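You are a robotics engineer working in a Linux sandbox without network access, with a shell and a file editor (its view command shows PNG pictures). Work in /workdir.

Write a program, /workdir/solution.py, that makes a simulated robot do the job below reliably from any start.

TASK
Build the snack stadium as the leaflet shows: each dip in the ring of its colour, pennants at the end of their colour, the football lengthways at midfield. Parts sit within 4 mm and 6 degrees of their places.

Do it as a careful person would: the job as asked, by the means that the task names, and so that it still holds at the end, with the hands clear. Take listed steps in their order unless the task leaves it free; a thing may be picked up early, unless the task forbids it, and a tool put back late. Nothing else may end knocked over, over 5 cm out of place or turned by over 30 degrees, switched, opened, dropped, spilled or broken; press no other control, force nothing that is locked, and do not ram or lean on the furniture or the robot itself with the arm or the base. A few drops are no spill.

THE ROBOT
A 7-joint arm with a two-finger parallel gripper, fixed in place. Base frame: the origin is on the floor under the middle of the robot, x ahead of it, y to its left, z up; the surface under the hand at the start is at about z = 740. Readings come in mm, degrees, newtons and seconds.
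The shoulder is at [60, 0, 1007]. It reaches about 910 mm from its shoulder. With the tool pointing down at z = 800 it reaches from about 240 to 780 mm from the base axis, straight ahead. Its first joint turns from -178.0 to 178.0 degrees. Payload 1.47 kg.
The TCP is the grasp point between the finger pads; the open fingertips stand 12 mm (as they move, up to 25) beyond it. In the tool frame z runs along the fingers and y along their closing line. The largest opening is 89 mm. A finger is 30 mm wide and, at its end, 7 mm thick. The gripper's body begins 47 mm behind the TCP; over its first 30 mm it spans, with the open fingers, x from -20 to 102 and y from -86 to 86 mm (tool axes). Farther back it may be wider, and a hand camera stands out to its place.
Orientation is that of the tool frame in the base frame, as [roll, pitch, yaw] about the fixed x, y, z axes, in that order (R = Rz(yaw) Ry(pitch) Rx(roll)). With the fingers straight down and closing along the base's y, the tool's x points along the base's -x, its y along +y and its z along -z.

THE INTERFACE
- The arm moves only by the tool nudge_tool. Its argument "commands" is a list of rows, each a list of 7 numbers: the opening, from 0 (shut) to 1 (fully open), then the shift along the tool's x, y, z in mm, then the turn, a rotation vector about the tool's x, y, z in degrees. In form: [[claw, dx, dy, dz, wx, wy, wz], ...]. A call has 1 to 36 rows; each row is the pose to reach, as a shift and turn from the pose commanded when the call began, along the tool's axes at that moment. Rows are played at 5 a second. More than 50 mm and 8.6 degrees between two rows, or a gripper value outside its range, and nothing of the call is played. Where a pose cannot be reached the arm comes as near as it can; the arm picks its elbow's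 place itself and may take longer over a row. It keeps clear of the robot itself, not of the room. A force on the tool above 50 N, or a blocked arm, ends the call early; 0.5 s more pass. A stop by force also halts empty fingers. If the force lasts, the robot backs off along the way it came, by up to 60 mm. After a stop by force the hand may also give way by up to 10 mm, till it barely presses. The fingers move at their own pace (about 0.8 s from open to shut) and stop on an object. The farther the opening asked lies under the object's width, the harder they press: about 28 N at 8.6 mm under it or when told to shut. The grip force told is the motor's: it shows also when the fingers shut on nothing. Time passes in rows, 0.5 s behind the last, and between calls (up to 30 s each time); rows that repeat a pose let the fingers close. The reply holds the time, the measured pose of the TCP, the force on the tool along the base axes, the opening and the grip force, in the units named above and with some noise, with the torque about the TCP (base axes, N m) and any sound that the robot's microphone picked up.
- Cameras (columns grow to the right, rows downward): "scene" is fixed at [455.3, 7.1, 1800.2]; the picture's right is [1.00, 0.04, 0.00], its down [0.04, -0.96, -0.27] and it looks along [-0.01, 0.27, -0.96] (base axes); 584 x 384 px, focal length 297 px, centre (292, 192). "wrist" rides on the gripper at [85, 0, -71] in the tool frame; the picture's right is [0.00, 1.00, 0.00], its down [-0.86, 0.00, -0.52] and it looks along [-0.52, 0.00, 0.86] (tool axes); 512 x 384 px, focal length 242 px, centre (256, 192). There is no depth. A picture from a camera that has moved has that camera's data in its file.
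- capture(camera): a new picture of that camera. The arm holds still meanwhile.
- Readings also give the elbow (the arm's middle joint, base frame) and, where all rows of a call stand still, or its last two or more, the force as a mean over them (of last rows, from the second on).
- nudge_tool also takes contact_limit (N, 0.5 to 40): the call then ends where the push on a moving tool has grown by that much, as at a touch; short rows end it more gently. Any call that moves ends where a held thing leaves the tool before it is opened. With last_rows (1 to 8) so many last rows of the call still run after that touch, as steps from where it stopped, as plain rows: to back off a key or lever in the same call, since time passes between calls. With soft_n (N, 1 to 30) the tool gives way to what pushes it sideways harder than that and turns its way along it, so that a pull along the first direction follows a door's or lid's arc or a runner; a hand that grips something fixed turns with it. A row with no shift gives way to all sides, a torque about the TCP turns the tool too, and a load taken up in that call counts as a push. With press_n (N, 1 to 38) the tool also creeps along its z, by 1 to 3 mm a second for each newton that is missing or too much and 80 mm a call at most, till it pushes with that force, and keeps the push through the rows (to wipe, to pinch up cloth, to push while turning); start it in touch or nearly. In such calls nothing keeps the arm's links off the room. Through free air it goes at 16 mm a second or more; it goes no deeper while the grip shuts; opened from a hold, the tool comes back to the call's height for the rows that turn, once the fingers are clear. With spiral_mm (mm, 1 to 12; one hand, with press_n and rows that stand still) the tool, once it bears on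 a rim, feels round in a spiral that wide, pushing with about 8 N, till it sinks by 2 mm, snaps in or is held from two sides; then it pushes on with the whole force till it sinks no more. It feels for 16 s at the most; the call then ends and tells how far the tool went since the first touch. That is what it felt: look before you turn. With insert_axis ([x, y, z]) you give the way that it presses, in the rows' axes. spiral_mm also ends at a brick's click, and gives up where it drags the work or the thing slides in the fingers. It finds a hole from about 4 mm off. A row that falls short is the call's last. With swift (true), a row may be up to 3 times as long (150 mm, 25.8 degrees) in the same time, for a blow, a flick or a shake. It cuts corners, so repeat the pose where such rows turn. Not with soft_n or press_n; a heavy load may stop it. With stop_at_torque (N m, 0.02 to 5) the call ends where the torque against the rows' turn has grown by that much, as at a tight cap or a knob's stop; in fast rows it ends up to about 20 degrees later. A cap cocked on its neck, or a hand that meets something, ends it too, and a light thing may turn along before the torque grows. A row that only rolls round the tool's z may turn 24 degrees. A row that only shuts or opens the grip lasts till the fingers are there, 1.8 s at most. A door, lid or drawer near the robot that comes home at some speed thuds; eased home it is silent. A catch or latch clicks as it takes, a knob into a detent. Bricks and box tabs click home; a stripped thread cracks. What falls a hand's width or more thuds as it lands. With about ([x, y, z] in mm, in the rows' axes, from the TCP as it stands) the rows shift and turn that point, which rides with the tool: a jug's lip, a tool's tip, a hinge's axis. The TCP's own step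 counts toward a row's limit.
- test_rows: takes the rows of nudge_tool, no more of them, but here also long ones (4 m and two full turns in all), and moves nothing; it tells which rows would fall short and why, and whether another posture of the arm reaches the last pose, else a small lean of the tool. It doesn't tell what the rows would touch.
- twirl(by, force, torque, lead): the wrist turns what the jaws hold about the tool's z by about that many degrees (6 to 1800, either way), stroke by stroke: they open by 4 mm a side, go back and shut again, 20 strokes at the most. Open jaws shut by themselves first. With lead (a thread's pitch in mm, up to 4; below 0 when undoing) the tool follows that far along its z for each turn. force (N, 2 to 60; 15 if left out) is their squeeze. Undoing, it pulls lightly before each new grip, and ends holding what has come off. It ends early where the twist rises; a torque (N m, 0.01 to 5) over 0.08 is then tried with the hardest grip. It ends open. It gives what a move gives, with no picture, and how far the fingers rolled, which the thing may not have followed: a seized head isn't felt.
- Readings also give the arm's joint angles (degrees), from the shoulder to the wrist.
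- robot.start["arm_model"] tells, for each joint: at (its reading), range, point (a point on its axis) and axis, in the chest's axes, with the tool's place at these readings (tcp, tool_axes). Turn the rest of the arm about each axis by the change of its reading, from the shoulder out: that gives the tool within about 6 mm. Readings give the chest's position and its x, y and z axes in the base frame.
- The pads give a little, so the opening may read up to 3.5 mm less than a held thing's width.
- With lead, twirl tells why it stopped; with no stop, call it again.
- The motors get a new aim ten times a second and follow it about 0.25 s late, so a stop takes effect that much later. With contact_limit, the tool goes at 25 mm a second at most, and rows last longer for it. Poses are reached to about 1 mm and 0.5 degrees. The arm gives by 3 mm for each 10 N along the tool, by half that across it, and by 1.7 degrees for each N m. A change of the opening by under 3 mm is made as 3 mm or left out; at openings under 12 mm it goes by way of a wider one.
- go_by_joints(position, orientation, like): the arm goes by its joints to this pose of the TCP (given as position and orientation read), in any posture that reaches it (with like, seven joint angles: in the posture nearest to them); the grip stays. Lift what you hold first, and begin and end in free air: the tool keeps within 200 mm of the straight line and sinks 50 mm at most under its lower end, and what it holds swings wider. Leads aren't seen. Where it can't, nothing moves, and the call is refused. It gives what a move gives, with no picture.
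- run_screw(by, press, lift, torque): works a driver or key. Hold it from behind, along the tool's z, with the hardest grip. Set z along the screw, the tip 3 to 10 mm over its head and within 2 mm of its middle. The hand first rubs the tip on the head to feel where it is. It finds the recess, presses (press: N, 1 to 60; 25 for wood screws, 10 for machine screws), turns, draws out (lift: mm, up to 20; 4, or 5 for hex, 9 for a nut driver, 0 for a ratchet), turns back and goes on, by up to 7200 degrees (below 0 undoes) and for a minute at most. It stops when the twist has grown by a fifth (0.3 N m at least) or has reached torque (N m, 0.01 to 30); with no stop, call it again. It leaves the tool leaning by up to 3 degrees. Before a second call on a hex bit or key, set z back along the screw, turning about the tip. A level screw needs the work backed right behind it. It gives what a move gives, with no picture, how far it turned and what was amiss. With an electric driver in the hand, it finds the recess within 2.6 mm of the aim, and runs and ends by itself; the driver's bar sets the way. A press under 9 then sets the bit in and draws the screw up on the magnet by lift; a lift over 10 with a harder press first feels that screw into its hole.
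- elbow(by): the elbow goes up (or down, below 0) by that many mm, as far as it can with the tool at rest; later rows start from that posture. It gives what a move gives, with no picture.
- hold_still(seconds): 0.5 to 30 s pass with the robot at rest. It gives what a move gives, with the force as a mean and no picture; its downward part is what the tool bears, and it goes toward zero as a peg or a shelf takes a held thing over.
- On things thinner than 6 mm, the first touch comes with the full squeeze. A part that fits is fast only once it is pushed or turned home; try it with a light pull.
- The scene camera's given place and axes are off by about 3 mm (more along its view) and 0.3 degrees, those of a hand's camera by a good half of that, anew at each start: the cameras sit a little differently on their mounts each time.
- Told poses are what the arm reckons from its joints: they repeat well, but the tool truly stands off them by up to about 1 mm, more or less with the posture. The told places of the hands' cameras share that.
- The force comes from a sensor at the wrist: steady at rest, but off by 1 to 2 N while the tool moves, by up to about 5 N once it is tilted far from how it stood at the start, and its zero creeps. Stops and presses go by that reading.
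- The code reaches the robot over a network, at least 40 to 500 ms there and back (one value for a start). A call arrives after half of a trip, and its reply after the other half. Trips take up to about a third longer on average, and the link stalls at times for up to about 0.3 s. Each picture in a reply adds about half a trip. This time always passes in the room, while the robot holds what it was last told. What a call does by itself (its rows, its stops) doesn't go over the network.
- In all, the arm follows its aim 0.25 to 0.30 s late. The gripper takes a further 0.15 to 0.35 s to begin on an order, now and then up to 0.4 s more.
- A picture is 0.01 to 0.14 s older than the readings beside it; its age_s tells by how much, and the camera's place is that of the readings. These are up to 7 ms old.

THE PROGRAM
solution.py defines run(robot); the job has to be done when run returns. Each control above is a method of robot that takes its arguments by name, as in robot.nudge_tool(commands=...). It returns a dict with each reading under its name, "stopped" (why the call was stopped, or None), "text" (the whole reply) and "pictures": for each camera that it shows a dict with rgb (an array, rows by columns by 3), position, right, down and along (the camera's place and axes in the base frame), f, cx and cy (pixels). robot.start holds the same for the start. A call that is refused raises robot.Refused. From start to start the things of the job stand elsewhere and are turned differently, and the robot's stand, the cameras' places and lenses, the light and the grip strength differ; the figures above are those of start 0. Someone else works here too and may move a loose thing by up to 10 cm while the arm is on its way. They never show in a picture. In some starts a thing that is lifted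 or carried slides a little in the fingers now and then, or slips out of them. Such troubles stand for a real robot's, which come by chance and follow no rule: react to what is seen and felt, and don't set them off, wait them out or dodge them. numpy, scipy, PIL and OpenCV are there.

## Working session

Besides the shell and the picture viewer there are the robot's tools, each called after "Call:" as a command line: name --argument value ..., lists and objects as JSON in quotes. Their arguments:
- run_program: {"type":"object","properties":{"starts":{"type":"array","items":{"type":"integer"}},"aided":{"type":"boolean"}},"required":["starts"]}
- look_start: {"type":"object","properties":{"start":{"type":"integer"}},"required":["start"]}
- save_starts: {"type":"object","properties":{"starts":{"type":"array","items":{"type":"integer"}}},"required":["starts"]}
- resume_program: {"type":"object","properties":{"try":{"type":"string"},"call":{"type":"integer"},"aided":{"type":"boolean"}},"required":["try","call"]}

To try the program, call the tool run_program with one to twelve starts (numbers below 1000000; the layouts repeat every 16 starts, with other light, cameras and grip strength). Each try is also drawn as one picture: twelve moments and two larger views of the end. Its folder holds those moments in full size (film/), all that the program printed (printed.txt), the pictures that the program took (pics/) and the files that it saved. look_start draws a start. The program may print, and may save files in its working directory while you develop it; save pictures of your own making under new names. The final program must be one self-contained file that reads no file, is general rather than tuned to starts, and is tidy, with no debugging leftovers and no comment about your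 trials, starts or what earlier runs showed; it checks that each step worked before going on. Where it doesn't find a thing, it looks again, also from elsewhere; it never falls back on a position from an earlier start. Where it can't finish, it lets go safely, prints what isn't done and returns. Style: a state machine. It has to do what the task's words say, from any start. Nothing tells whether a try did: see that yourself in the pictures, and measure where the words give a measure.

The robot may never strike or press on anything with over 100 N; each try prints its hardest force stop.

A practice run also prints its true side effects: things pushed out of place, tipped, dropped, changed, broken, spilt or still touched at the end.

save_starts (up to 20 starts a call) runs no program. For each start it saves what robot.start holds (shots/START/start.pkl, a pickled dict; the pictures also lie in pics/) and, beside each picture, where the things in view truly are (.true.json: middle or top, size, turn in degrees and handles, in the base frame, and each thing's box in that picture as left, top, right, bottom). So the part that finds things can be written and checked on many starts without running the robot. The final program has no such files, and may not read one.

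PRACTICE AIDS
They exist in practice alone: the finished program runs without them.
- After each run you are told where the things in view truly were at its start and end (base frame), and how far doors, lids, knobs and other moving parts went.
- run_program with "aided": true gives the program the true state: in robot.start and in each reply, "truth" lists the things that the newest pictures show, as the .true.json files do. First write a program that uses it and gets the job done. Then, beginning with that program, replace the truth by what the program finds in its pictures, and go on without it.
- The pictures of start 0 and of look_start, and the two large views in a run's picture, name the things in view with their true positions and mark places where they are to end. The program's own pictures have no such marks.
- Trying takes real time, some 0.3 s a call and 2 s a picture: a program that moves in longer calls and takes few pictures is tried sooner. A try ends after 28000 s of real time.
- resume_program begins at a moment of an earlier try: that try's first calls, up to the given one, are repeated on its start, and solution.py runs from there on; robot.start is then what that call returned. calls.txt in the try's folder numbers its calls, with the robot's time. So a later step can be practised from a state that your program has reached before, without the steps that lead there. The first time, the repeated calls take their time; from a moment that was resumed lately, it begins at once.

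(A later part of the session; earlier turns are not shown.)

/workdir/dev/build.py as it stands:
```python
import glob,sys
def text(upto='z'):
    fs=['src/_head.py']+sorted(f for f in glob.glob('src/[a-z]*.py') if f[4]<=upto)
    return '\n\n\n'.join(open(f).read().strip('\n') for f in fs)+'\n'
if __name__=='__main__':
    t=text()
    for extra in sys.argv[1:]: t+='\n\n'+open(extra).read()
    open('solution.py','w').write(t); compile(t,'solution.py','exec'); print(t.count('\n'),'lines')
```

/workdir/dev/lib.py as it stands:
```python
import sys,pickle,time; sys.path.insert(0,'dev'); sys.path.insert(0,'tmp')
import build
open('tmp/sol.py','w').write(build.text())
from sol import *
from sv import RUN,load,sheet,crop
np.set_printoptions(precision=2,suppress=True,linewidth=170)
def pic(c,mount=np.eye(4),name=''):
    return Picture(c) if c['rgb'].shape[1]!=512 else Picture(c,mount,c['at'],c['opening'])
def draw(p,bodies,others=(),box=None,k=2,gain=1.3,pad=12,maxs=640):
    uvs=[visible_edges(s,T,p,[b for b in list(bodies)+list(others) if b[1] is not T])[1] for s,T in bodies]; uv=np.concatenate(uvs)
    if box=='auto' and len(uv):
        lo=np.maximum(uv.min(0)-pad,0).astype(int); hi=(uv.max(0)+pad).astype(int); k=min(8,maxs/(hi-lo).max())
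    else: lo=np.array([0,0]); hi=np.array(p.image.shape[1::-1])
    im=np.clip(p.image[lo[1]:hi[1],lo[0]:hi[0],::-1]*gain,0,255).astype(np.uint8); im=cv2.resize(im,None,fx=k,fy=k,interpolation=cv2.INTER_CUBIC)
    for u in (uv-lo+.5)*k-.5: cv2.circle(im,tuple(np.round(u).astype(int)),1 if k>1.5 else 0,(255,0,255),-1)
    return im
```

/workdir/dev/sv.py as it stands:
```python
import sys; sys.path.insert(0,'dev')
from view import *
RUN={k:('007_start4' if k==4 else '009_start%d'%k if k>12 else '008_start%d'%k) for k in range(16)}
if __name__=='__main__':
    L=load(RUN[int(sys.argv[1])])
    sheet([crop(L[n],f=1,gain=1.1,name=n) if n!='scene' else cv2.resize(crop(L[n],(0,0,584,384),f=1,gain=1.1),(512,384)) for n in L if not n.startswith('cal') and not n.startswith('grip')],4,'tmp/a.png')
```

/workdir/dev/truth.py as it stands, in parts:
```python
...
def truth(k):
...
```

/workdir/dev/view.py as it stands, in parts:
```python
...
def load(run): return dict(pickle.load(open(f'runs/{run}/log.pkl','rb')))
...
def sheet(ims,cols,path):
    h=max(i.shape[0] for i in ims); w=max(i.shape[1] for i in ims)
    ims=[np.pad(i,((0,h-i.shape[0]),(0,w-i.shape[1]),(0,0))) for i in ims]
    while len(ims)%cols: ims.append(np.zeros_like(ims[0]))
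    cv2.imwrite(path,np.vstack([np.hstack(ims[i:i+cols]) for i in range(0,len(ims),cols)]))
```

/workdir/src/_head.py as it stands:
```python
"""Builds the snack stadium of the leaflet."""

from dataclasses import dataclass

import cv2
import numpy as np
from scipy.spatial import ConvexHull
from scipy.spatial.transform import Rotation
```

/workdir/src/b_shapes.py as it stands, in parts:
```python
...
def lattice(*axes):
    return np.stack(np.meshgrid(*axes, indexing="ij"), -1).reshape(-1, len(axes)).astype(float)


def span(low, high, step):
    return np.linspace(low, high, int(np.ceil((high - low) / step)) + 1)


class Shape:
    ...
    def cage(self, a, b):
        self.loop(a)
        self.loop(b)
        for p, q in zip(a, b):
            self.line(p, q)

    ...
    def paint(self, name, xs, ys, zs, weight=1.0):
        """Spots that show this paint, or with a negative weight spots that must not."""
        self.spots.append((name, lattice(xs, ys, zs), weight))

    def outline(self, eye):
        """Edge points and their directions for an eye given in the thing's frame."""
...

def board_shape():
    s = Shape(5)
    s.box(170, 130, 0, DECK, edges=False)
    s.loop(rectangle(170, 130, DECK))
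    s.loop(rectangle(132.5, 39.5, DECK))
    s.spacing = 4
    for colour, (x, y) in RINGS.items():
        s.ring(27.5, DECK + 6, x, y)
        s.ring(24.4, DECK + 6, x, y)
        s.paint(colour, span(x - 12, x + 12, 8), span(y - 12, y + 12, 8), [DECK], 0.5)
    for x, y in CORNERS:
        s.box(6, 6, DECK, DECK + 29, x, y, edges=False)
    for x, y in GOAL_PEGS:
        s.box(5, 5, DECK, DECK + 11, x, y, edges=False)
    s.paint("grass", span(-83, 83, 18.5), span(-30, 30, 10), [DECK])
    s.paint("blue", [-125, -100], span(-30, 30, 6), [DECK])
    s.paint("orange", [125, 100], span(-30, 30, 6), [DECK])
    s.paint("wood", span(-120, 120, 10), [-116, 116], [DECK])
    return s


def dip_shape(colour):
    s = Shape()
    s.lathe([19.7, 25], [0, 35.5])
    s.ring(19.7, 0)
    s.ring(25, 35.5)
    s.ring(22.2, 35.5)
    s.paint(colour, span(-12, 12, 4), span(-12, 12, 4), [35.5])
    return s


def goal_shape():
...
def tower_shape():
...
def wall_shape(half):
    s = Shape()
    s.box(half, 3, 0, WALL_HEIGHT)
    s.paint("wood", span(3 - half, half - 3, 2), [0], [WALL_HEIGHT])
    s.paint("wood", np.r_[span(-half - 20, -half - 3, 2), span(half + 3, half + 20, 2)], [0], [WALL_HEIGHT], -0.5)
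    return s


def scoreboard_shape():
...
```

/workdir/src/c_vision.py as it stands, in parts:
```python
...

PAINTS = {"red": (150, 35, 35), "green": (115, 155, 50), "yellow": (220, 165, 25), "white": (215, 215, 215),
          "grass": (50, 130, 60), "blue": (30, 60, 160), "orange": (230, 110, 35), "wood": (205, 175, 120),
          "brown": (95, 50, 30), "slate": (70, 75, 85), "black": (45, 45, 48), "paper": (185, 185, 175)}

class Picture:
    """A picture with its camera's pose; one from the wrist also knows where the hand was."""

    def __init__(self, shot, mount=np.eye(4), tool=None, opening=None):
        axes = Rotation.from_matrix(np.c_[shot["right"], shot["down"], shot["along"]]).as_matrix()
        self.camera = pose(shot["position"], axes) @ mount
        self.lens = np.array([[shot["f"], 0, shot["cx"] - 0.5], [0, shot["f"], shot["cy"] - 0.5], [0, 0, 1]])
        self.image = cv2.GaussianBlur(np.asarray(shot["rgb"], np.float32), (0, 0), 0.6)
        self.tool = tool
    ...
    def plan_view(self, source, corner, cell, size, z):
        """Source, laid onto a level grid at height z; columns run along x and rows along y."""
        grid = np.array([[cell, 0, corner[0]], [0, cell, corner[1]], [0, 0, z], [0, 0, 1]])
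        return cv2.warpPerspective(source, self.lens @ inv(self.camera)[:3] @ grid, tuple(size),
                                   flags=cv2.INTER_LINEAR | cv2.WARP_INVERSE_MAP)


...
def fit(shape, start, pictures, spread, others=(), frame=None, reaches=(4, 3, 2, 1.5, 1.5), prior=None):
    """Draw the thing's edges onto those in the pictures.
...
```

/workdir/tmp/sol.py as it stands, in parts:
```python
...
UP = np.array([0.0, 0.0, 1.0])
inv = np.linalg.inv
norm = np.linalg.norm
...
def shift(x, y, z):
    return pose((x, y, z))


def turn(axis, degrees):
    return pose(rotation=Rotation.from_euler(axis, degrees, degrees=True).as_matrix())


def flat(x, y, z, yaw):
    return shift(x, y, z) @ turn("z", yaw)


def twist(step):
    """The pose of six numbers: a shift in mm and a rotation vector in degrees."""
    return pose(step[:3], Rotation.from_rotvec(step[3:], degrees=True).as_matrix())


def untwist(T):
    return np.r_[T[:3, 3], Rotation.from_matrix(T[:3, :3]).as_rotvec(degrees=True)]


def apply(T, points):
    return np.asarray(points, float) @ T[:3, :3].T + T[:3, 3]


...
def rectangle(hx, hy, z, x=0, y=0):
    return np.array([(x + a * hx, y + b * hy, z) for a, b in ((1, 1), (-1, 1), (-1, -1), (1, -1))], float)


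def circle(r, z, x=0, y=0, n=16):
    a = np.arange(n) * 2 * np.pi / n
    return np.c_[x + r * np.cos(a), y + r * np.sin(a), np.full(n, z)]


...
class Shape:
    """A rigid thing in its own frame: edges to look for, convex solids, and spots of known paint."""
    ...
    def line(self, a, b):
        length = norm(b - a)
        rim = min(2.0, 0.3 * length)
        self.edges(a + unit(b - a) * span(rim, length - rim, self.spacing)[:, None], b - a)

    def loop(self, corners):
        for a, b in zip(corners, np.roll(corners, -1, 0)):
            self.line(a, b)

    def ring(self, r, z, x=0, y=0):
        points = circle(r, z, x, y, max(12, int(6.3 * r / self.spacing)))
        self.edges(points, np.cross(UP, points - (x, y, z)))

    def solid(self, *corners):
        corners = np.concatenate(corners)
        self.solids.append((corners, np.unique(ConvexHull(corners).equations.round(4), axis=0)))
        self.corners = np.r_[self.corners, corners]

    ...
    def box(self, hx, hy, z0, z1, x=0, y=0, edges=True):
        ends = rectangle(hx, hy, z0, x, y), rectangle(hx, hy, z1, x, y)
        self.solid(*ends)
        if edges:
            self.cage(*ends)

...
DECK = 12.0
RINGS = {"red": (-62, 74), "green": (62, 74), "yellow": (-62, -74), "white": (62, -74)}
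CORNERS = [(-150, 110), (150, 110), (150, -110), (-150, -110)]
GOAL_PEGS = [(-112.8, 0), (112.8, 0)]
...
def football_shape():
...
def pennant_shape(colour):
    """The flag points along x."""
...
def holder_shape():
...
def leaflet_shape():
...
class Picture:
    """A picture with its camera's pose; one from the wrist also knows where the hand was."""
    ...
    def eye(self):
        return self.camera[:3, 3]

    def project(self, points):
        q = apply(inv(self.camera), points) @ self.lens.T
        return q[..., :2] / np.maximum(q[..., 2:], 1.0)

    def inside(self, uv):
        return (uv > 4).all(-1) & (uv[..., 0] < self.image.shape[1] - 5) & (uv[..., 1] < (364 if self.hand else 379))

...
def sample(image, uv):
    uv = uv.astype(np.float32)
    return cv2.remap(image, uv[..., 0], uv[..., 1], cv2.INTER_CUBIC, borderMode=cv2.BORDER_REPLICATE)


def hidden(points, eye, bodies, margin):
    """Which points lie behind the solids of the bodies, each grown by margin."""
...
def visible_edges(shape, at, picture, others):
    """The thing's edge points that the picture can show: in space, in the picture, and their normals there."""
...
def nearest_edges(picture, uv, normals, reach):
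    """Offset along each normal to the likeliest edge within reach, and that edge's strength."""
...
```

View /workdir/tmp/a.png

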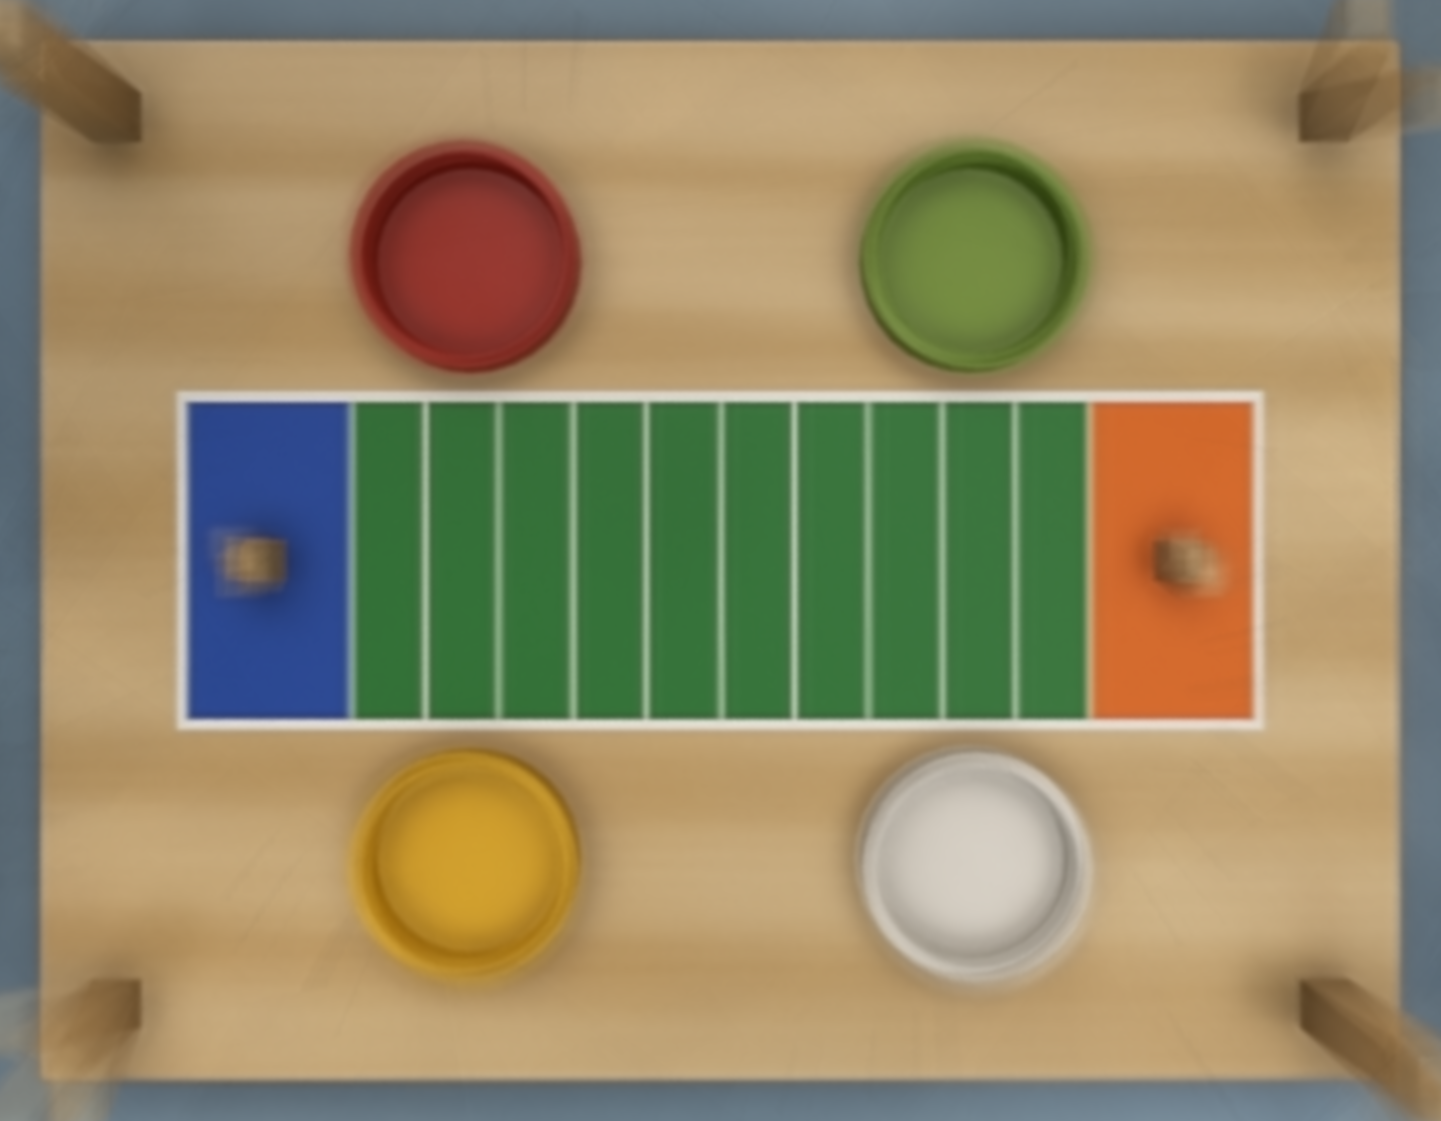

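```bash
cd /workdir; cat >> src/c_vision.py <<'E'


def calibrate(pictures, fits):
    """How the wrist camera sits off its told place, from views of one thing out of different directions."""
    def misfit(x):
        mount, thing = twist(x[:6]), fits[0].at @ twist(x[6:])
        terms = [x[:6] / [1.5, 1.5, 1.5, 0.15, 0.15, 0.15]]
        for picture, seen in zip(pictures, fits):
            error = untwist(inv(thing) @ picture.camera @ mount @ inv(picture.camera) @ seen.at)
            terms.append(error / [0.3, 0.3, 0.3, 0.07, 0.07, 0.05])
        return np.concatenate(terms)

    best = least_squares(misfit, np.zeros(12), loss="soft_l1", f_scale=2).x
    return twist(best[:6]), fits[0].at @ twist(best[6:])
E
sed -i 's/from scipy.spatial import ConvexHull/from scipy.optimize import least_squares\nfrom scipy.spatial import ConvexHull/' src/_head.py
cat > tmp/t2.py <<'E'
import sys; sys.path.insert(0,'dev')
from lib import *
TR=pickle.load(open('tmp/truth.pkl','rb'))
def mk(outer=0,yard=0,rings=0,bottom=0,fx=133.2,fy=39.65,z=0):
    S=Shape(4); S.box(170,130,0,DECK,edges=False); S.loop(rectangle(170,130,DECK)); S.loop(rectangle(fx,fy,DECK+z))
    if outer: S.loop(rectangle(135.8,42.25,DECK+z))
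    if yard:
        for x in np.arange(-4,5)*18.45:
            for d in(-.85,.85): S.line(np.array([x+d,-36,DECK+z]),np.array([x+d,36,DECK+z]))
    if rings:
        for x,y in RINGS.values(): S.ring(27.5,18,x,y); S.ring(24.4,18,x,y)
    if bottom: S.loop(rectangle(170,130,0))
    for x,y in CORNERS: S.box(6,6,DECK,DECK+29,x,y,edges=False)
    for x,y in GOAL_PEGS: S.box(5,5,DECK,DECK+11,x,y,edges=False)
    for x,y in RINGS.values(): S.solid(circle(26,DECK,x,y),circle(26,DECK+5,x,y))
    return S
D={k:load(RUN[k]) for k in range(16)}
for name,kw in dict(plain={},outer=dict(outer=1),yard=dict(yard=1),both=dict(outer=1,yard=1),rings=dict(rings=1),bottom=dict(bottom=1),z=dict(z=.3),old=dict(fx=132.5)).items():
    S=mk(**kw); E=[]; M=[]; Z=[]
    for k in range(16):
        L=D[k]; t=[t for t in TR[k] if 'field' in t['name']][0]; T=flat(*t['centre'][:2],740,t['yaw'])
        P=[pic(L['cal%d'%i]) for i in range(5)]; F=[fit(S,T,[p],[5,5,5,1,1,2],reaches=(6,4,3,2,1.5,1.5)) for p in P]
        m,b=calibrate(P,F); M.append(untwist(m)); Z.append(untwist(inv(T)@b))
        E.append([untwist(inv(b)@p.camera@m@inv(p.camera)@f.at) for p,f in zip(P,F)])
    E=np.array(E); print(name.ljust(7),np.sqrt((E**2).mean((0,1))).round(3)*10,'mount',np.mean(M,0),np.std(M,0),'board',np.mean(Z,0),np.std(Z,0))
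    if name=='plain': print(E.mean(0))
E
python tmp/t2.py
```

```text
plain   [1.66 1.33 2.64 0.69 0.5  0.23] mount [ 0.34  0.04  0.22 -0.1  -0.01 -0.12] [0.99 0.76 1.3  0.07 0.12 0.07] board [ 0.22 -0.07  0.09  0.13  0.02  0.08] [0.59 0.75 0.49 0.09 0.07 0.25]
[[-0.01  0.09 -0.11 -0.07  0.01 -0.01]
 [ 0.07 -0.1  -0.07 -0.03  0.04  0.  ]
 [-0.12 -0.06 -0.1   0.03 -0.05  0.  ]
 [-0.   -0.02 -0.07 -0.   -0.04  0.01]
 [ 0.06  0.09  0.41  0.09  0.04 -0.01]]
outer   [1.44 1.45 2.49 0.68 0.5  0.21] mount [ 0.25  0.05  0.02 -0.11  0.   -0.11] [0.97 0.76 1.29 0.07 0.12 0.07] board [ 0.18 -0.04  0.38  0.12  0.    0.08] [0.59 0.74 0.49 0.09 0.07 0.25]
yard    [1.65 1.44 2.53 0.78 0.75 0.24] mount [ 0.21  0.04  0.   -0.12  0.01 -0.09] [0.92 0.77 1.26 0.08 0.12 0.07] board [ 0.23 -0.06  0.36  0.13  0.02  0.06] [0.59 0.75 0.52 0.09 0.07 0.24]
both    [1.08 1.45 2.75 0.83 0.69 0.22] mount [ 0.24  0.03 -0.03 -0.12  0.   -0.1 ] [0.95 0.77 1.26 0.07 0.13 0.08] board [ 0.22 -0.05  0.47  0.1   0.02  0.07] [0.6  0.74 0.54 0.1  0.06 0.25]
rings   [1.14 1.43 2.84 0.82 0.44 0.19] mount [ 0.3   0.03  0.28 -0.11 -0.01 -0.11] [0.97 0.78 1.27 0.07 0.12 0.08] board [ 0.16 -0.07  0.25  0.09 -0.01  0.08] [0.6  0.74 0.43 0.1  0.06 0.25]
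bottom  [1.66 1.33 2.64 0.69 0.5  0.23] mount [ 0.34  0.04  0.22 -0.1  -0.01 -0.12] [0.99 0.76 1.3  0.07 0.12 0.07] board [ 0.22 -0.07  0.09  0.13  0.02  0.08] [0.59 0.75 0.49 0.09 0.07 0.25]
z       [1.52 1.25 2.1  0.45 0.36 0.21] mount [ 0.27  0.2   0.25 -0.07 -0.   -0.08] [0.98 0.77 1.27 0.07 0.12 0.06] board [ 0.21 -0.08  0.    0.12  0.01  0.05] [0.59 0.74 0.48 0.09 0.07 0.25]
old     [2.58 1.32 2.49 0.64 0.63 0.32] mount [ 0.49  0.02  0.29 -0.1  -0.02 -0.16] [0.94 0.73 1.32 0.08 0.12 0.12] board [ 0.13 -0.08  0.01  0.13 -0.    0.12] [0.62 0.75 0.51 0.1  0.07 0.25]
```

```bash
cd /workdir; cat > tmp/t3.py <<'E'
exec(open('tmp/t2.py').read().split("for name,kw")[0])
Ps={k:[pic(D[k]['cal%d'%i]) for i in range(5)] for k in range(16)}
S0=mk(z=.4); F0={}
for k in range(16):
    t=[t for t in TR[k] if 'field' in t['name']][0]; T=flat(*t['centre'][:2],740,t['yaw']); F0[k]=T,[fit(S0,T,[p],[5,5,5,1,1,2],reaches=(6,4,3,2,1.5,1.5)) for p in Ps[k]]
for kw in [dict(z=z,fx=fx,fy=fy) for z in(.3,.6,.9) for fx,fy in((133.2,39.65),(133.0,39.55),(132.8,39.45))]:
    S=mk(**kw); E=[]; M=[]; Z=[]; R=[]
    for k in range(16):
        T,F=F0[k]; P=Ps[k]; F=[fit(S,f.at,[p],[5,5,5,1,1,2],reaches=(1.5,1.5)) for p,f in zip(P,F)]
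        for p,f in zip(P,F):
            _,uv,n=visible_edges(S,f.at,p,[]); o,s=nearest_edges(p,uv,n,1.5); R.append(np.mean(np.minimum(abs(o[s>10]),.5)))
        m,b=calibrate(P,F); M.append(untwist(m)); Z.append(untwist(inv(T)@b))
        E.append([untwist(inv(b)@p.camera@m@inv(p.camera)@f.at) for p,f in zip(P,F)])
    E=np.array(E); print(kw,np.sqrt((E**2).mean((0,1))).round(3)*10,'mount',np.mean(M,0),'board',np.mean(Z,0),'px %.4f'%np.mean(R))
E
python tmp/t3.py
```

```text
{'z': 0.3, 'fx': 133.2, 'fy': 39.65} [1.53 1.25 2.1  0.45 0.37 0.21] mount [ 0.27  0.19  0.25 -0.07 -0.   -0.08] board [ 0.21 -0.08  0.    0.12  0.01  0.06] px 0.1192
{'z': 0.3, 'fx': 133.0, 'fy': 39.55} [1.85 1.26 2.39 0.4  0.47 0.25] mount [ 0.41  0.14  0.49 -0.06 -0.02 -0.1 ] board [ 0.2  -0.07 -0.2   0.12  0.01  0.07] px 0.1395
{'z': 0.3, 'fx': 132.8, 'fy': 39.45} [2.39 1.26 2.07 0.42 0.6  0.32] mount [ 0.43  0.17  0.56 -0.05 -0.03 -0.08] board [ 0.16 -0.05 -0.28  0.09 -0.    0.04] px 0.1687
{'z': 0.6, 'fx': 133.2, 'fy': 39.65} [1.38 1.23 1.87 0.41 0.28 0.2 ] mount [ 0.24  0.29  0.33 -0.04 -0.   -0.05] board [ 0.2  -0.09 -0.13  0.1   0.01  0.02] px 0.1144
{'z': 0.6, 'fx': 133.0, 'fy': 39.55} [1.48 1.21 2.16 0.33 0.32 0.2 ] mount [ 0.3   0.27  0.53 -0.04 -0.01 -0.06] board [ 0.21 -0.08 -0.27  0.11  0.01  0.03] px 0.1200
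{'z': 0.6, 'fx': 132.8, 'fy': 39.45} [1.84 1.25 2.5  0.4  0.47 0.26] mount [ 0.38  0.21  0.7  -0.04 -0.02 -0.06] board [ 0.18 -0.06 -0.41  0.11  0.    0.03] px 0.1482
{'z': 0.9, 'fx': 133.2, 'fy': 39.65} [1.47 1.25 1.84 0.47 0.35 0.23] mount [ 0.26  0.31  0.46 -0.02 -0.01 -0.02] board [ 0.2  -0.08 -0.31  0.09  0.   -0.01] px 0.1305
{'z': 0.9, 'fx': 133.0, 'fy': 39.55} [1.36 1.19 1.98 0.38 0.27 0.18] mount [ 0.26  0.37  0.59 -0.01 -0.01 -0.03] board [ 0.21 -0.09 -0.39  0.1   0.01  0.  ] px 0.1111
{'z': 0.9, 'fx': 132.8, 'fy': 39.45} [1.43 1.18 2.26 0.34 0.36 0.2 ] mount [ 0.31  0.35  0.78 -0.01 -0.01 -0.03] board [ 0.21 -0.08 -0.52  0.11  0.01  0.  ] px 0.1275
```

```bash
cd /workdir; python - <<'E'
import re
s=open('src/b_shapes.py').read()
a=s.index('def board_shape'); b=s.index('def dip_shape')
s=s[:a]+'''def board_shape():
    s = Shape(4)
    s.box(170, 130, 0, DECK - 0.4, edges=False)
    s.loop(rectangle(170, 130, DECK - 0.4))
    s.loop(rectangle(133, 39.55, DECK + 0.5))
    for colour, (x, y) in RINGS.items():
        s.solid(circle(27.5, DECK, x, y), circle(27.5, DECK + 6, x, y))
        s.paint(colour, span(x - 12, x + 12, 8), span(y - 12, y + 12, 8), [DECK], 0.5)
    for x, y in CORNERS:
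        s.box(6, 6, DECK, DECK + 30, x, y, edges=False)
    for x, y in GOAL_PEGS:
        s.box(5, 5, DECK, DECK + 12, x, y, edges=False)
    s.paint("grass", span(-83, 83, 18.5), span(-30, 30, 10), [DECK])
    s.paint("blue", [-125, -100], span(-30, 30, 6), [DECK])
    s.paint("orange", [125, 100], span(-30, 30, 6), [DECK])
    s.paint("wood", span(-120, 120, 10), [-116, 116], [DECK])
    return s


'''+s[b:]
open('src/b_shapes.py','w').write(s)
E
cat >> dev/lib.py <<'E'
def dims(make,par,free,views,reaches=(3,2,1.5,1.5,1.2),refit=None):
    """views: list of [pictures, T, others]; refit: spread for the pose of each view"""
    par=dict(par)
    for reach in reaches:
        s=make(**par); S=[make(**dict(par,**{k:par[k]+1e-3})) for k in free]; H=np.eye(len(free))*.05; g=np.zeros(len(free)); res=[]
        for v in views:
            if len(v)==3: v.append(v[1])
            if refit is not None: v[1]=fit(s,v[1],v[0],refit,v[2],reaches=(reach,),prior=v[3]).at
            T=v[1]; JJ=[];RR=[];WW=[]
            for p in v[0]:
                pts,uv,n=visible_edges(s,T,p,v[2])
                if not len(pts): continue
                e=apply(inv(T),p.eye); P0=apply(T,s.outline(e)[0]); idx=norm(P0[None]-pts[:,None],axis=2).argmin(1)
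                o,st=nearest_edges(p,uv,n,reach); cols=[]
                for q in S:
                    P1=apply(T,q.outline(e)[0]); j=idx if len(P1)==len(P0) else None
                    if j is None: raise Exception('count')
                    cols.append(((p.project(P1[j])-uv)*n).sum(1)*1e3)
                if refit is not None:
                    for i in range(6): cols.append(((p.project(apply(T@twist(np.eye(6)[i]*1e-3)@inv(T),pts))-uv)*n).sum(1)*1e3)
                JJ.append(np.array(cols).T); RR.append(o); WW.append(np.clip((st-2)/12,0,1)/(1+(o/(.4*reach))**2)**2); res+=list(o[st>8])
            if not JJ: continue
            J,r,w=map(np.concatenate,(JJ,RR,WW)); h=J.T@(J*w[:,None]); b=J.T@(w*r); m=len(free)
            if refit is not None:
                K=inv(h[m:,m:]+np.diag(1/np.square(refit))); H+=h[:m,:m]-h[:m,m:]@K@h[m:,:m]; g+=b[:m]
            else: H+=h; g+=b
        d=np.linalg.solve(H,g)*1.3
        for k,x in zip(free,d): par[k]+=x
    print('med %.2f n %d'%(np.median(np.abs(res)),len(res)),' '.join('%s=%.2f(%.2f)'%(k,par[k],x) for k,x in zip(free,np.sqrt(np.diag(inv(H)))*.5)))
    return par
E
cat > tmp/t4.py <<'E'
import sys; sys.path.insert(0,'dev')
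from lib import *
TR=pickle.load(open('tmp/truth.pkl','rb')); B=board_shape(); V=[]; CAL={}
for k in range(16):
    L=load(RUN[k]); t=[t for t in TR[k] if 'field' in t['name']][0]; T=flat(*t['centre'][:2],740,t['yaw'])
    P=[pic(L['cal%d'%i]) for i in range(5)]; F=[fit(B,T,[p],[5,5,5,1,1,2],reaches=(6,4,3,2,1.5,1.5)) for p in P]
    CAL[k]=calibrate(P,F); V+=[[[p],f.at,[]] for p,f in zip(P,F)]
pickle.dump(CAL,open('tmp/cal.pkl','wb'))
def pegs(px,py,pw,pz,pt,ph,gx,gw,gz,gt,gh):
    s=Shape(2.6)
    for a,b in lattice([1,-1],[1,-1]):
        r=[rectangle(w,w,DECK+z,a*px,b*py) for w,z in((pw,0),(pw,pz),(pt,ph))]; s.cage(r[0],r[1]); s.loop(r[2]); s.solid(*r)
    for a in(1,-1):
        r=[rectangle(w,w,DECK+z,a*gx,0) for w,z in((gw,.5),(gw,gz),(gt,gh))]; s.cage(r[0],r[1]); s.loop(r[2]); s.solid(*r)
    return s
par=dict(px=150.2,py=110.2,pw=5.8,pz=27,pt=4.2,ph=30,gx=112.8,gw=5,gz=9,gt=3.2,gh=12)
par=dims(pegs,par,list(par),V)
L=load('004_start0'); m,T=CAL[0]; V=[]; ims=[]
print(L['peg0'].keys())
for n in ['peg0','peg1','gpeg0','gpeg1','ring0','ring1','board0','board1','board2']:
    c=L[n]; tool=Picture(c).camera@inv(inv(load(RUN[0])['cal0']['at'])@Picture(load(RUN[0])['cal0']).camera); p=Picture(c,m,tool,89); f=fit(B,T,[p],[.5,.5,.5,.1,.1,.1]); print(n,untwist(inv(T)@f.at),round(f.support,2)); V.append([[p],f.at,[]])
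par=dims(pegs,par,list(par),V)
E
python tmp/t4.py
```

```text
med 0.17 n 14671 px=150.55(0.01) py=110.43(0.01) pw=6.09(0.01) pz=27.17(0.03) pt=4.25(0.02) ph=30.46(0.02) gx=113.40(0.01) gw=5.08(0.01) gz=9.22(0.03) gt=3.20(0.02) gh=12.46(0.04)
dict_keys(['position', 'right', 'down', 'along', 'f', 'cx', 'cy', 'age_s', 'rgb', 'tcp', 'R', 'opening', 'truth'])
peg0 [ 0.63 -0.18 -0.13  0.01 -0.01  0.02] 1.0
peg1 [ 0.38 -0.19  0.07 -0.07  0.01 -0.02] 0.93
gpeg0 [ 0.22 -0.74  0.11 -0.03  0.01  0.  ] 1.0
gpeg1 [ 0.05 -0.88  0.03 -0.1  -0.01  0.02] 0.9
ring0 [ 0.43  0.22  0.15  0.   -0.07 -0.02] 1.0
ring1 [-0.25  0.11  0.21 -0.07 -0.04 -0.01] 1.0
board0 [-0.13  0.56 -0.32  0.06  0.   -0.03] 1.0
board1 [-0.14  0.69 -0.15  0.03  0.01  0.  ] 1.0
board2 [-0.18  0.54 -0.33  0.03  0.01 -0.02] 0.99
med 0.20 n 1476 px=150.52(0.04) py=110.44(0.03) pw=6.10(0.02) pz=27.25(0.07) pt=4.30(0.04) ph=30.41(0.06) gx=113.29(0.04) gw=5.06(0.03) gz=9.35(0.08) gt=3.16(0.06) gh=12.41(0.10)
```

```bash
cd /workdir; python - <<'E'
s=open('src/b_shapes.py').read()
s=s.replace('''    s.box(170, 130, 0, DECK - 0.4, edges=False)
    s.loop(rectangle(170, 130, DECK - 0.4))
    s.loop(rectangle(133, 39.55, DECK + 0.5))
''','''    s.box(169.4, 129.5, 0, DECK - 0.3, edges=False)
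    s.loop(rectangle(169.4, 129.5, DECK - 0.3))
    s.loop(rectangle(132.5, 39.4, DECK + 0.55))
''').replace('''    for x, y in CORNERS:
        s.box(6, 6, DECK, DECK + 30, x, y, edges=False)
    for x, y in GOAL_PEGS:
        s.box(5, 5, DECK, DECK + 12, x, y, edges=False)
''','''    for places, half, top, height in ((CORNERS, 6.05, 4.25, 30.3), (GOAL_PEGS, 5.05, 3.2, 12.4)):
        for x, y in places:
            foot, neck, head = (rectangle(w, w, DECK + z, x, y) for w, z in ((half, 0), (half, height - 3.2), (top, height)))
            s.solid(foot, neck, head)
            s.cage(foot, neck)
''').replace('112.8','113')
open('src/b_shapes.py','w').write(s)
E
sed -i 's/^M=.*//' tmp/t4.py; cat >> tmp/t4.py <<'E'
print(np.mean([untwist(m) for m,b in CAL.values()],0), np.mean([b[2,3] for m,b in CAL.values()]))
E
python tmp/t4.py
cat > tmp/t5.py <<'E'
import sys; sys.path.insert(0,'dev')
from lib import *
TR=pickle.load(open('tmp/truth.pkl','rb')); CAL=pickle.load(open('tmp/cal.pkl','rb'))
SH={'stadium field':board_shape(),'corner tower':tower_shape(),'long stadium wall':wall_shape(138),'short stadium wall':wall_shape(98),'goal post':goal_shape(),'scoreboard':scoreboard_shape(),'salsa dip':dip_shape('red'),'guacamole dip':dip_shape('green'),'queso dip':dip_shape('yellow'),'sour cream dip':dip_shape('white')}
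COL={}
for k in range(16):
    L=load(RUN[k]); P=[pic(c,CAL[k][0]) for n,c in L.items() if n[:3] in('far','nea')]
    W=[(t['name'],SH[t['name']],flat(*t['centre'][:2],t['foot_top_z'][0],t['yaw'])) for t in TR[k] if t['name'] in SH]; row={}
    for name,s,T in W:
        oth=[(a,b) for _,a,b in W if b is not T]
        for paint,pts,w in s.spots:
            if w<0: continue
            for p in P:
                q=apply(T,pts); uv=p.project(q); ok=p.inside(uv)&~hidden(q+UP,p.eye,oth+p.hand,1)
                if ok.any(): row.setdefault((name.split()[-1][:5],paint),[]).append(sample(p.image,uv[ok][None])[0])
    COL[k]={a:np.concatenate(b) for a,b in row.items()}
for key in COL[0]:
    m=np.array([np.median(COL[k][key],0) for k in range(16) if key in COL[k]]); al=np.concatenate([COL[k][key] for k in range(16) if key in COL[k]])
    f=lambda c:np.stack([np.log((c[...,0]+15)/(c[...,1]+15)),np.log((c[...,2]+15)/(c[...,1]+15)),np.log(c.mean(-1)+15)],-1)
    print(key,np.median(m,0).round(),'feat',f(np.median(m,0)),'sd starts',f(m).std(0),'sd all',(np.percentile(f(al),84,0)-np.percentile(f(al),16,0))/2)
E
python tmp/t5.py
```

```text
med 0.15 n 14661 px=150.06(0.01) py=110.07(0.01) pw=6.08(0.01) pz=27.06(0.02) pt=4.23(0.02) ph=30.34(0.02) gx=113.03(0.01) gw=5.07(0.01) gz=9.19(0.03) gt=3.18(0.02) gh=12.41(0.04)
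dict_keys(['position', 'right', 'down', 'along', 'f', 'cx', 'cy', 'age_s', 'rgb', 'tcp', 'R', 'opening', 'truth'])
peg0 [ 0.25 -0.66 -0.21  0.01 -0.02  0.02] 0.88
peg1 [ 0.28 -0.62  0.12 -0.07  0.03 -0.  ] 0.95
gpeg0 [-0.14 -0.79 -0.03 -0.03  0.01 -0.02] 0.99
gpeg1 [ 0.06 -0.92 -0.09 -0.12  0.01 -0.02] 0.98
ring0 [ 0.58 -0.08  0.    0.02 -0.07 -0.02] 1.0
ring1 [-0.11 -0.09  0.13 -0.06 -0.04 -0.01] 0.97
board0 [-0.13  0.64 -0.02  0.05  0.   -0.03] 0.95
board1 [-0.1   0.71  0.19  0.03  0.01  0.01] 0.94
board2 [-0.23  0.53  0.    0.01  0.01 -0.03] 0.93
med 0.18 n 1478 px=150.05(0.04) py=110.03(0.03) pw=6.08(0.02) pz=27.19(0.07) pt=4.27(0.04) ph=30.32(0.06) gx=112.96(0.04) gw=5.03(0.02) gz=9.32(0.08) gt=3.17(0.06) gh=12.35(0.09)
[ 0.23  0.28  1.16 -0.02 -0.01 -0.03] 740.1683557129248
('field', 'red') [150.  51.  42.] feat [ 0.91 -0.15  4.57] sd starts [0.07 0.03 0.15] sd all [0.13 0.04 0.19]
('field', 'green') [110. 133.  57.] feat [-0.17 -0.72  4.74] sd starts [0.02 0.04 0.15] sd all [0.03 0.08 0.17]
('field', 'yellow') [203. 157.  48.] feat [ 0.24 -1.    5.02] sd starts [0.03 0.07 0.12] sd all [0.03 0.14 0.13]
('field', 'white') [207. 202. 190.] feat [ 0.02 -0.05  5.37] sd starts [0.02 0.02 0.11] sd all [0.03 0.03 0.13]
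('field', 'grass') [ 57. 116.  61.] feat [-0.61 -0.55  4.53] sd starts [0.04 0.03 0.14] sd all [0.07 0.05 0.14]
('field', 'blue') [ 50.  78. 147.] feat [-0.35  0.56  4.67] sd starts [0.04 0.03 0.14] sd all [0.07 0.05 0.15]
('field', 'orange') [205. 101.  41.] feat [ 0.64 -0.73  4.87] sd starts [0.04 0.06 0.13] sd all [0.05 0.1  0.13]
('field', 'wood') [194. 167. 120.] feat [ 0.14 -0.3   5.17] sd starts [0.02 0.03 0.12] sd all [0.03 0.03 0.14]
('tower', 'slate') [87. 89. 89.] feat [-0.02  0.01  4.64] sd starts [0.02 0.02 0.15] sd all [0.03 0.03 0.19]
('wall', 'wood') [192. 165. 122.] feat [ 0.14 -0.28  5.16] sd starts [0.02 0.02 0.13] sd all [0.03 0.05 0.18]
('dip', 'red') [128.  52.  45.] feat [ 0.76 -0.11  4.5 ] sd starts [0.03 0.02 0.14] sd all [0.06 0.03 0.14]
('dip', 'green') [134. 149.  66.] feat [-0.1  -0.71  4.88] sd starts [0.02 0.02 0.12] sd all [0.03 0.04 0.14]
('dip', 'yellow') [195. 148.  48.] feat [ 0.25 -0.95  4.98] sd starts [0.02 0.03 0.13] sd all [0.03 0.19 0.15]
('dip', 'white') [208. 201. 192.] feat [ 0.03 -0.04  5.37] sd starts [0.02 0.02 0.12] sd all [0.02 0.02 0.14]
('post', 'yellow') [183. 147.  38.] feat [ 0.2  -1.11  4.92] sd starts [0.02 0.1  0.15] sd all [0.03 0.26 0.21]
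('score', 'black') [57. 55. 54.] feat [ 0.03 -0.02  4.25] sd starts [0.02 0.02 0.17] sd all [0.03 0.03 0.22]
```

```bash
cd /workdir; python - <<'E'
s=open('src/c_vision.py').read()
a=s.index('PAINTS ='); b=s.index('class Picture')
s=s[:a]+'''PAINTS = {"red": (138, 52, 44), "green": (122, 141, 62), "yellow": (193, 150, 43), "white": (208, 202, 191),
          "grass": (57, 116, 61), "blue": (50, 78, 147), "orange": (205, 101, 41), "wood": (193, 166, 121),
          "brown": (100, 58, 38), "slate": (87, 89, 89), "black": (57, 55, 54), "paper": (172, 170, 158)}


def tint(rgb):
    """Two ratios of colour, which light and shade hardly change, and the brightness."""
    r, g, b = np.log(np.moveaxis(np.asarray(rgb, np.float32), -1, 0).clip(0) + 15)
    return r - g, b - g, (r + g + b) / 3


def likeness(tints, paint):
    red, blue, light = tint(PAINTS[paint])
    widths = 0.07 + 0.2 * abs(red), 0.07 + 0.3 * abs(blue), 0.45
    return np.exp(-0.5 * sum(((a - b) / w) ** 2 for a, b, w in zip(tints, (red, blue, light), widths)))


'''+s[b:]
s+='''

def paint_match(shape, at, pictures, others=()):
    """How well the thing's painted spots show their paints, from 0 to 1."""
    total = weights = 0.0
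    for paint, spots, weight in shape.spots:
        points, seen = apply(at, spots), []
        for picture in pictures:
            uv = picture.project(points)
            shown = picture.inside(uv) & ~hidden(points + UP, picture.eye, list(others) + picture.hand, 0.5)
            if shown.any():
                seen.extend(likeness(tint(sample(picture.image, uv[None, shown])), paint)[0])
        if seen:
            total, weights = total + weight * np.mean(seen), weights + max(weight, 0)
    return total / max(weights, 0.1)


class Sweep:
    """Several pictures laid onto level grids: whatever lies at a grid's height looks the same in all of them."""

    def __init__(self, pictures, middle, half, cell):
        self.pictures, self.cell = pictures, cell
        self.corner = np.asarray(middle[:2]) - half
        self.size = np.full(2, int(2 * half / cell) + 1)
        self.levels = {}

    def level(self, z):
        """Edge directions as doubled angles (two maps), and the pictures' tints with their weights."""
        if z not in self.levels:
            edges, tints, total = 0, [], np.float32(0.2)
            for picture in self.pictures:
                weight = picture.plan_view(picture.clear, self.corner, self.cell, self.size, z)
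                fine = picture.plan_view(picture.image, self.corner - self.cell / 4, self.cell / 2, 2 * self.size, z)
                gx, gy = (cv2.Sobel(fine, -1, *order, scale=0.25) for order in ((1, 0), (0, 1)))
                tensor = np.dstack([(gx * gx - gy * gy).sum(2), 2 * (gx * gy).sum(2), (gx * gx + gy * gy).sum(2)])
                tensor = cv2.GaussianBlur(cv2.resize(tensor, tuple(self.size), interpolation=cv2.INTER_AREA), (3, 3), 0.6)
                edges = edges + tensor[..., :2] * (weight / (tensor[..., 2] + 150))[..., None]
                tints.append((cv2.resize(fine, tuple(self.size), interpolation=cv2.INTER_AREA).astype(np.uint8), weight))
                total = total + weight
            self.levels[z] = edges / total[..., None], tints, total
        return self.levels[z]

    def painted(self, paint, z):
        _, tints, total = self.level(z)
        return sum(likeness(tint(rgb), paint) * weight for rgb, weight in tints) / total

    def correlate(self, source, points, weights):
        cells = np.round(points[:, :2] / self.cell).astype(int)
        radius = abs(cells).max()
        kernel = np.zeros((2 * radius + 1,) * 2, np.float32)
        np.add.at(kernel, (cells[:, 1] + radius, cells[:, 0] + radius), weights)
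        return cv2.filter2D(source.astype(np.float32), -1, kernel, borderType=cv2.BORDER_CONSTANT)

    def candidates(self, shape, rest, period, most):
        """The likeliest poses of a thing that lies as in rest, but anywhere and turned by up to period degrees."""
        points, directions = shape.outline(apply(inv(rest), rest[:3, 3] + 1e4 * UP))
        points, directions = apply(rest, points), directions @ rest[:3, :3].T
        eyes = circle(300, rest[2, 3] + 600, n=5)
        keep = (abs(directions[:, 2]) < 0.3) & (sum(~hidden(points, eye, [(shape, rest)], -1.5) for eye in eyes) >= 4)
        points, doubled = points[keep], 2 * np.arctan2(directions[keep, 1], directions[keep, 0]) + np.pi
        heights = 3 * np.round(points[:, 2] / 3)
        paints = [(self.painted(paint, 3 * round(apply(rest, spots)[:, 2].mean() / 3)), apply(rest, spots), weight)
                  for paint, spots, weight in shape.spots]
        size = norm(points[:, :2], axis=1).max()
        yaws = span(0, period, np.degrees(2 * self.cell / size))[:-1] if period else [0]
        scores = []
        for yaw in yaws:
            turned, angles = apply(turn("z", yaw), points), doubled + 2 * np.radians(yaw)
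            edge = sum(self.correlate(self.level(z)[0][..., k], turned[heights == z], wave(angles[heights == z]) / len(points))
                       for z in np.unique(heights) for k, wave in enumerate((np.cos, np.sin)))
            colour = sum(self.correlate(source, apply(turn("z", yaw), spots), weight / len(spots)) for source, spots, weight in paints)
            scores.append(edge.clip(0) * colour.clip(0) / sum(max(weight, 0) for *_, weight in paints))
        best, which = np.max(scores, 0), np.argmax(scores, 0)
        rows, columns = np.nonzero((best == cv2.dilate(best, np.ones((9, 9)))) & (best > 0.01))
        order = np.argsort(-best[rows, columns])[:most]
        return [(best[r, c], flat(*self.corner + self.cell * np.array([c, r]), 0, yaws[which[r, c]]) @ rest)
                for r, c in zip(rows[order], columns[order])]
'''
open('src/c_vision.py','w').write(s)
E
cat > tmp/t6.py <<'E'
import sys; sys.path.insert(0,'dev')
from lib import *
TR=pickle.load(open('tmp/truth.pkl','rb')); CAL=pickle.load(open('tmp/cal.pkl','rb'))
K={'stadium field':(board_shape(),0,360,8,1),'leaflet':(leaflet_shape(),0,360,10,1),'holder':(holder_shape(),0,180,3,1),'long stadium wall':(wall_shape(138),8,180,3,2),'short stadium wall':(wall_shape(98),8,180,3,2),'corner tower':(tower_shape(),0,90,2,4),'goal post':(goal_shape(),0,180,2,2),'scoreboard':(scoreboard_shape(),0,180,2,1),'salsa dip':(dip_shape('red'),0,0,2,1),'guacamole dip':(dip_shape('green'),0,0,2,1),'queso dip':(dip_shape('yellow'),0,0,2,1),'sour cream dip':(dip_shape('white'),0,0,2,1),'ball':(football_shape(),0,180,2,1),'bp':(pennant_shape('blue'),6,360,2,2),'op':(pennant_shape('orange'),6,360,2,2)}
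for k in map(int,sys.argv[1:]):
    L=load(RUN[k]); P=[pic(c,CAL[k][0]) for n,c in L.items() if n[:3] in('far',) or n in('near1','near3')]; mid=CAL[k][1][:3,3]
    SW={}; W=[]; print('start',k)
    for name,(s,z,per,cell,n) in K.items():
        t0=time.time(); sw=SW.setdefault(cell,Sweep(P,mid,520,cell)); C=sw.candidates(s,shift(0,0,740+z),per,n+2); t1=time.time(); out=''
        for i,(sc,T) in enumerate(C):
            f=fit(s,T,P,[5,5,.7,.3,.3,5],W,reaches=(cell+1,3,2,1.5)); pm=paint_match(s,f.at,P,W)
            d=[norm(f.at[:2,3]-t['centre'][:2]) for t in TR[k] if t['name']==name]
            out+=' | %.2f s%.2f p%.2f'%(sc,f.support,pm)+(' d%.0f'%min(d) if d else '')
            if i<n: W.append((s,f.at))
        print(name[:8].ljust(8),'%.1fs'%(t1-t0),out)
    sheet([draw(p,W,k=1.3) for p in P[2:8]],3,'tmp/a%d.png'%k)
E
python tmp/t6.py 6 10
```

```text
start 6
stadium  1.4s  | 0.50 s0.90 p0.86 d1 | 0.03 s0.21 p0.22 d222 | 0.03 s0.16 p0.20 d229
leaflet  1.4s  | 0.23 s0.24 p0.44 | 0.12 s0.59 p0.43 | 0.10 s0.60 p0.35
holder   2.7s  | 0.38 s0.88 p0.70 | 0.16 s0.11 p0.34 | 0.14 s0.20 p0.37
long sta 2.5s  | 0.72 s0.71 p0.95 d1 | 0.70 s0.85 p0.97 d1 | 0.40 s0.54 p0.66 d83 | 0.35 s0.60 p0.63 d56
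short st 2.1s  | 0.68 s0.84 p0.96 d1 | 0.67 s0.84 p0.89 d1 | 0.58 s0.83 p0.74 d90 | 0.57 s0.87 p0.74 d57
corner t 1.7s  | 0.34 s0.77 p0.87 d1 | 0.33 s0.78 p0.89 d1 | 0.31 s0.86 p0.86 d1 | 0.30 s0.00 p0.00 d3 | 0.10 s0.36 p0.94 d251 | 0.09 s0.11 p0.79 d208
goal pos 17.9s  | 0.26 s0.72 p0.72 d2 | 0.22 s0.69 p0.60 d1 | 0.11 s0.20 p0.61 d340 | 0.11 s0.23 p0.57 d322
scoreboa 2.9s  | 0.41 s0.80 p0.85 d2 | 0.16 s0.23 p0.77 d359 | 0.16 s0.17 p0.78 d371
salsa di 0.6s  | 0.63 s0.59 p0.91 d1 | 0.26 s0.24 p0.75 d324 | 0.02 s0.30 p0.05 d183
guacamol 0.1s  | 0.65 s0.75 p0.90 d1 | 0.19 s0.27 p0.62 d288 | 0.02 s0.34 p0.08 d496
queso di 0.1s  | 0.62 s0.72 p0.79 d1 | 0.32 s0.41 p0.81 d386 | 0.08 s0.21 p0.37 d210
sour cre 0.0s  | 0.72 s0.80 p0.94 d1 | 0.43 s0.45 p0.92 d231 | 0.18 s0.17 p0.95 d423
ball     2.5s  | 0.48 s1.00 p0.80 | 0.07 s0.11 p0.37 | 0.07 s0.14 p0.37
bp       0.8s  | 0.22 s0.62 p0.55 | 0.19 s0.67 p0.43 | 0.14 s0.60 p0.31 | 0.14 s0.53 p0.33
op       0.2s  | 0.22 s0.53 p0.45 | 0.18 s0.54 p0.42 | 0.16 s0.57 p0.35 | 0.15 s0.41 p0.32
start 10
stadium  1.4s  | 0.48 s0.77 p0.82 d1 | 0.02 s0.28 p0.21 d223 | 0.02 s0.22 p0.07 d223
leaflet  1.4s  | 0.08 s0.62 p0.50 | 0.05 s0.39 p0.11 | 0.04 s0.66 p0.25
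holder   2.7s  | 0.28 s0.78 p0.53 | 0.13 s0.27 p0.41 | 0.12 s0.30 p0.39
long sta 2.6s  | 0.66 s0.75 p0.86 d1 | 0.64 s0.80 p0.87 d1 | 0.40 s0.60 p0.61 d80 | 0.29 s0.65 p0.49 d56
short st 2.2s  | 0.66 s0.84 p0.83 d0 | 0.56 s0.89 p0.74 d56 | 0.55 s0.78 p0.64 d89 | 0.54 s0.88 p0.69 d0
corner t 1.7s  | 0.31 s0.70 p0.66 d2 | 0.31 s0.68 p0.77 d1 | 0.27 s0.69 p0.58 d1 | 0.23 s0.63 p0.72 d1 | 0.09 s0.29 p0.74 d353 | 0.09 s0.23 p0.82 d163
goal pos 17.3s  | 0.18 s0.67 p0.64 d1 | 0.17 s0.69 p0.71 d1 | 0.08 s0.30 p0.40 d278 | 0.07 s0.28 p0.38 d294
scoreboa 2.6s  | 0.36 s0.83 p0.80 d1 | 0.20 s0.28 p0.63 d329 | 0.19 s0.60 p0.95 d530
salsa di 0.6s  | 0.57 s0.67 p0.83 d1 | 0.19 s0.28 p0.63 d307 | 0.02 s0.31 p0.07 d206
guacamol 0.0s  | 0.60 s0.72 p0.85 d1 | 0.15 s0.32 p0.58 d249
queso di 0.0s  | 0.56 s0.67 p0.76 d2 | 0.28 s0.41 p0.73 d382 | 0.05 s0.24 p0.25 d254
sour cre 0.0s  | 0.70 s0.74 p0.92 d1 | 0.32 s0.41 p0.76 d286 | 0.15 s0.24 p0.90 d422
ball     2.3s  | 0.37 s0.94 p0.73 | 0.10 s0.25 p0.43 | 0.10 s0.50 p0.16
bp       0.8s  | 0.15 s0.67 p0.42 | 0.15 s0.51 p0.39 | 0.12 s0.60 p0.30 | 0.12 s0.54 p0.31
op       0.2s  | 0.14 s0.67 p0.43 | 0.14 s0.48 p0.35 | 0.14 s0.51 p0.37 | 0.12 s0.52 p0.29
```

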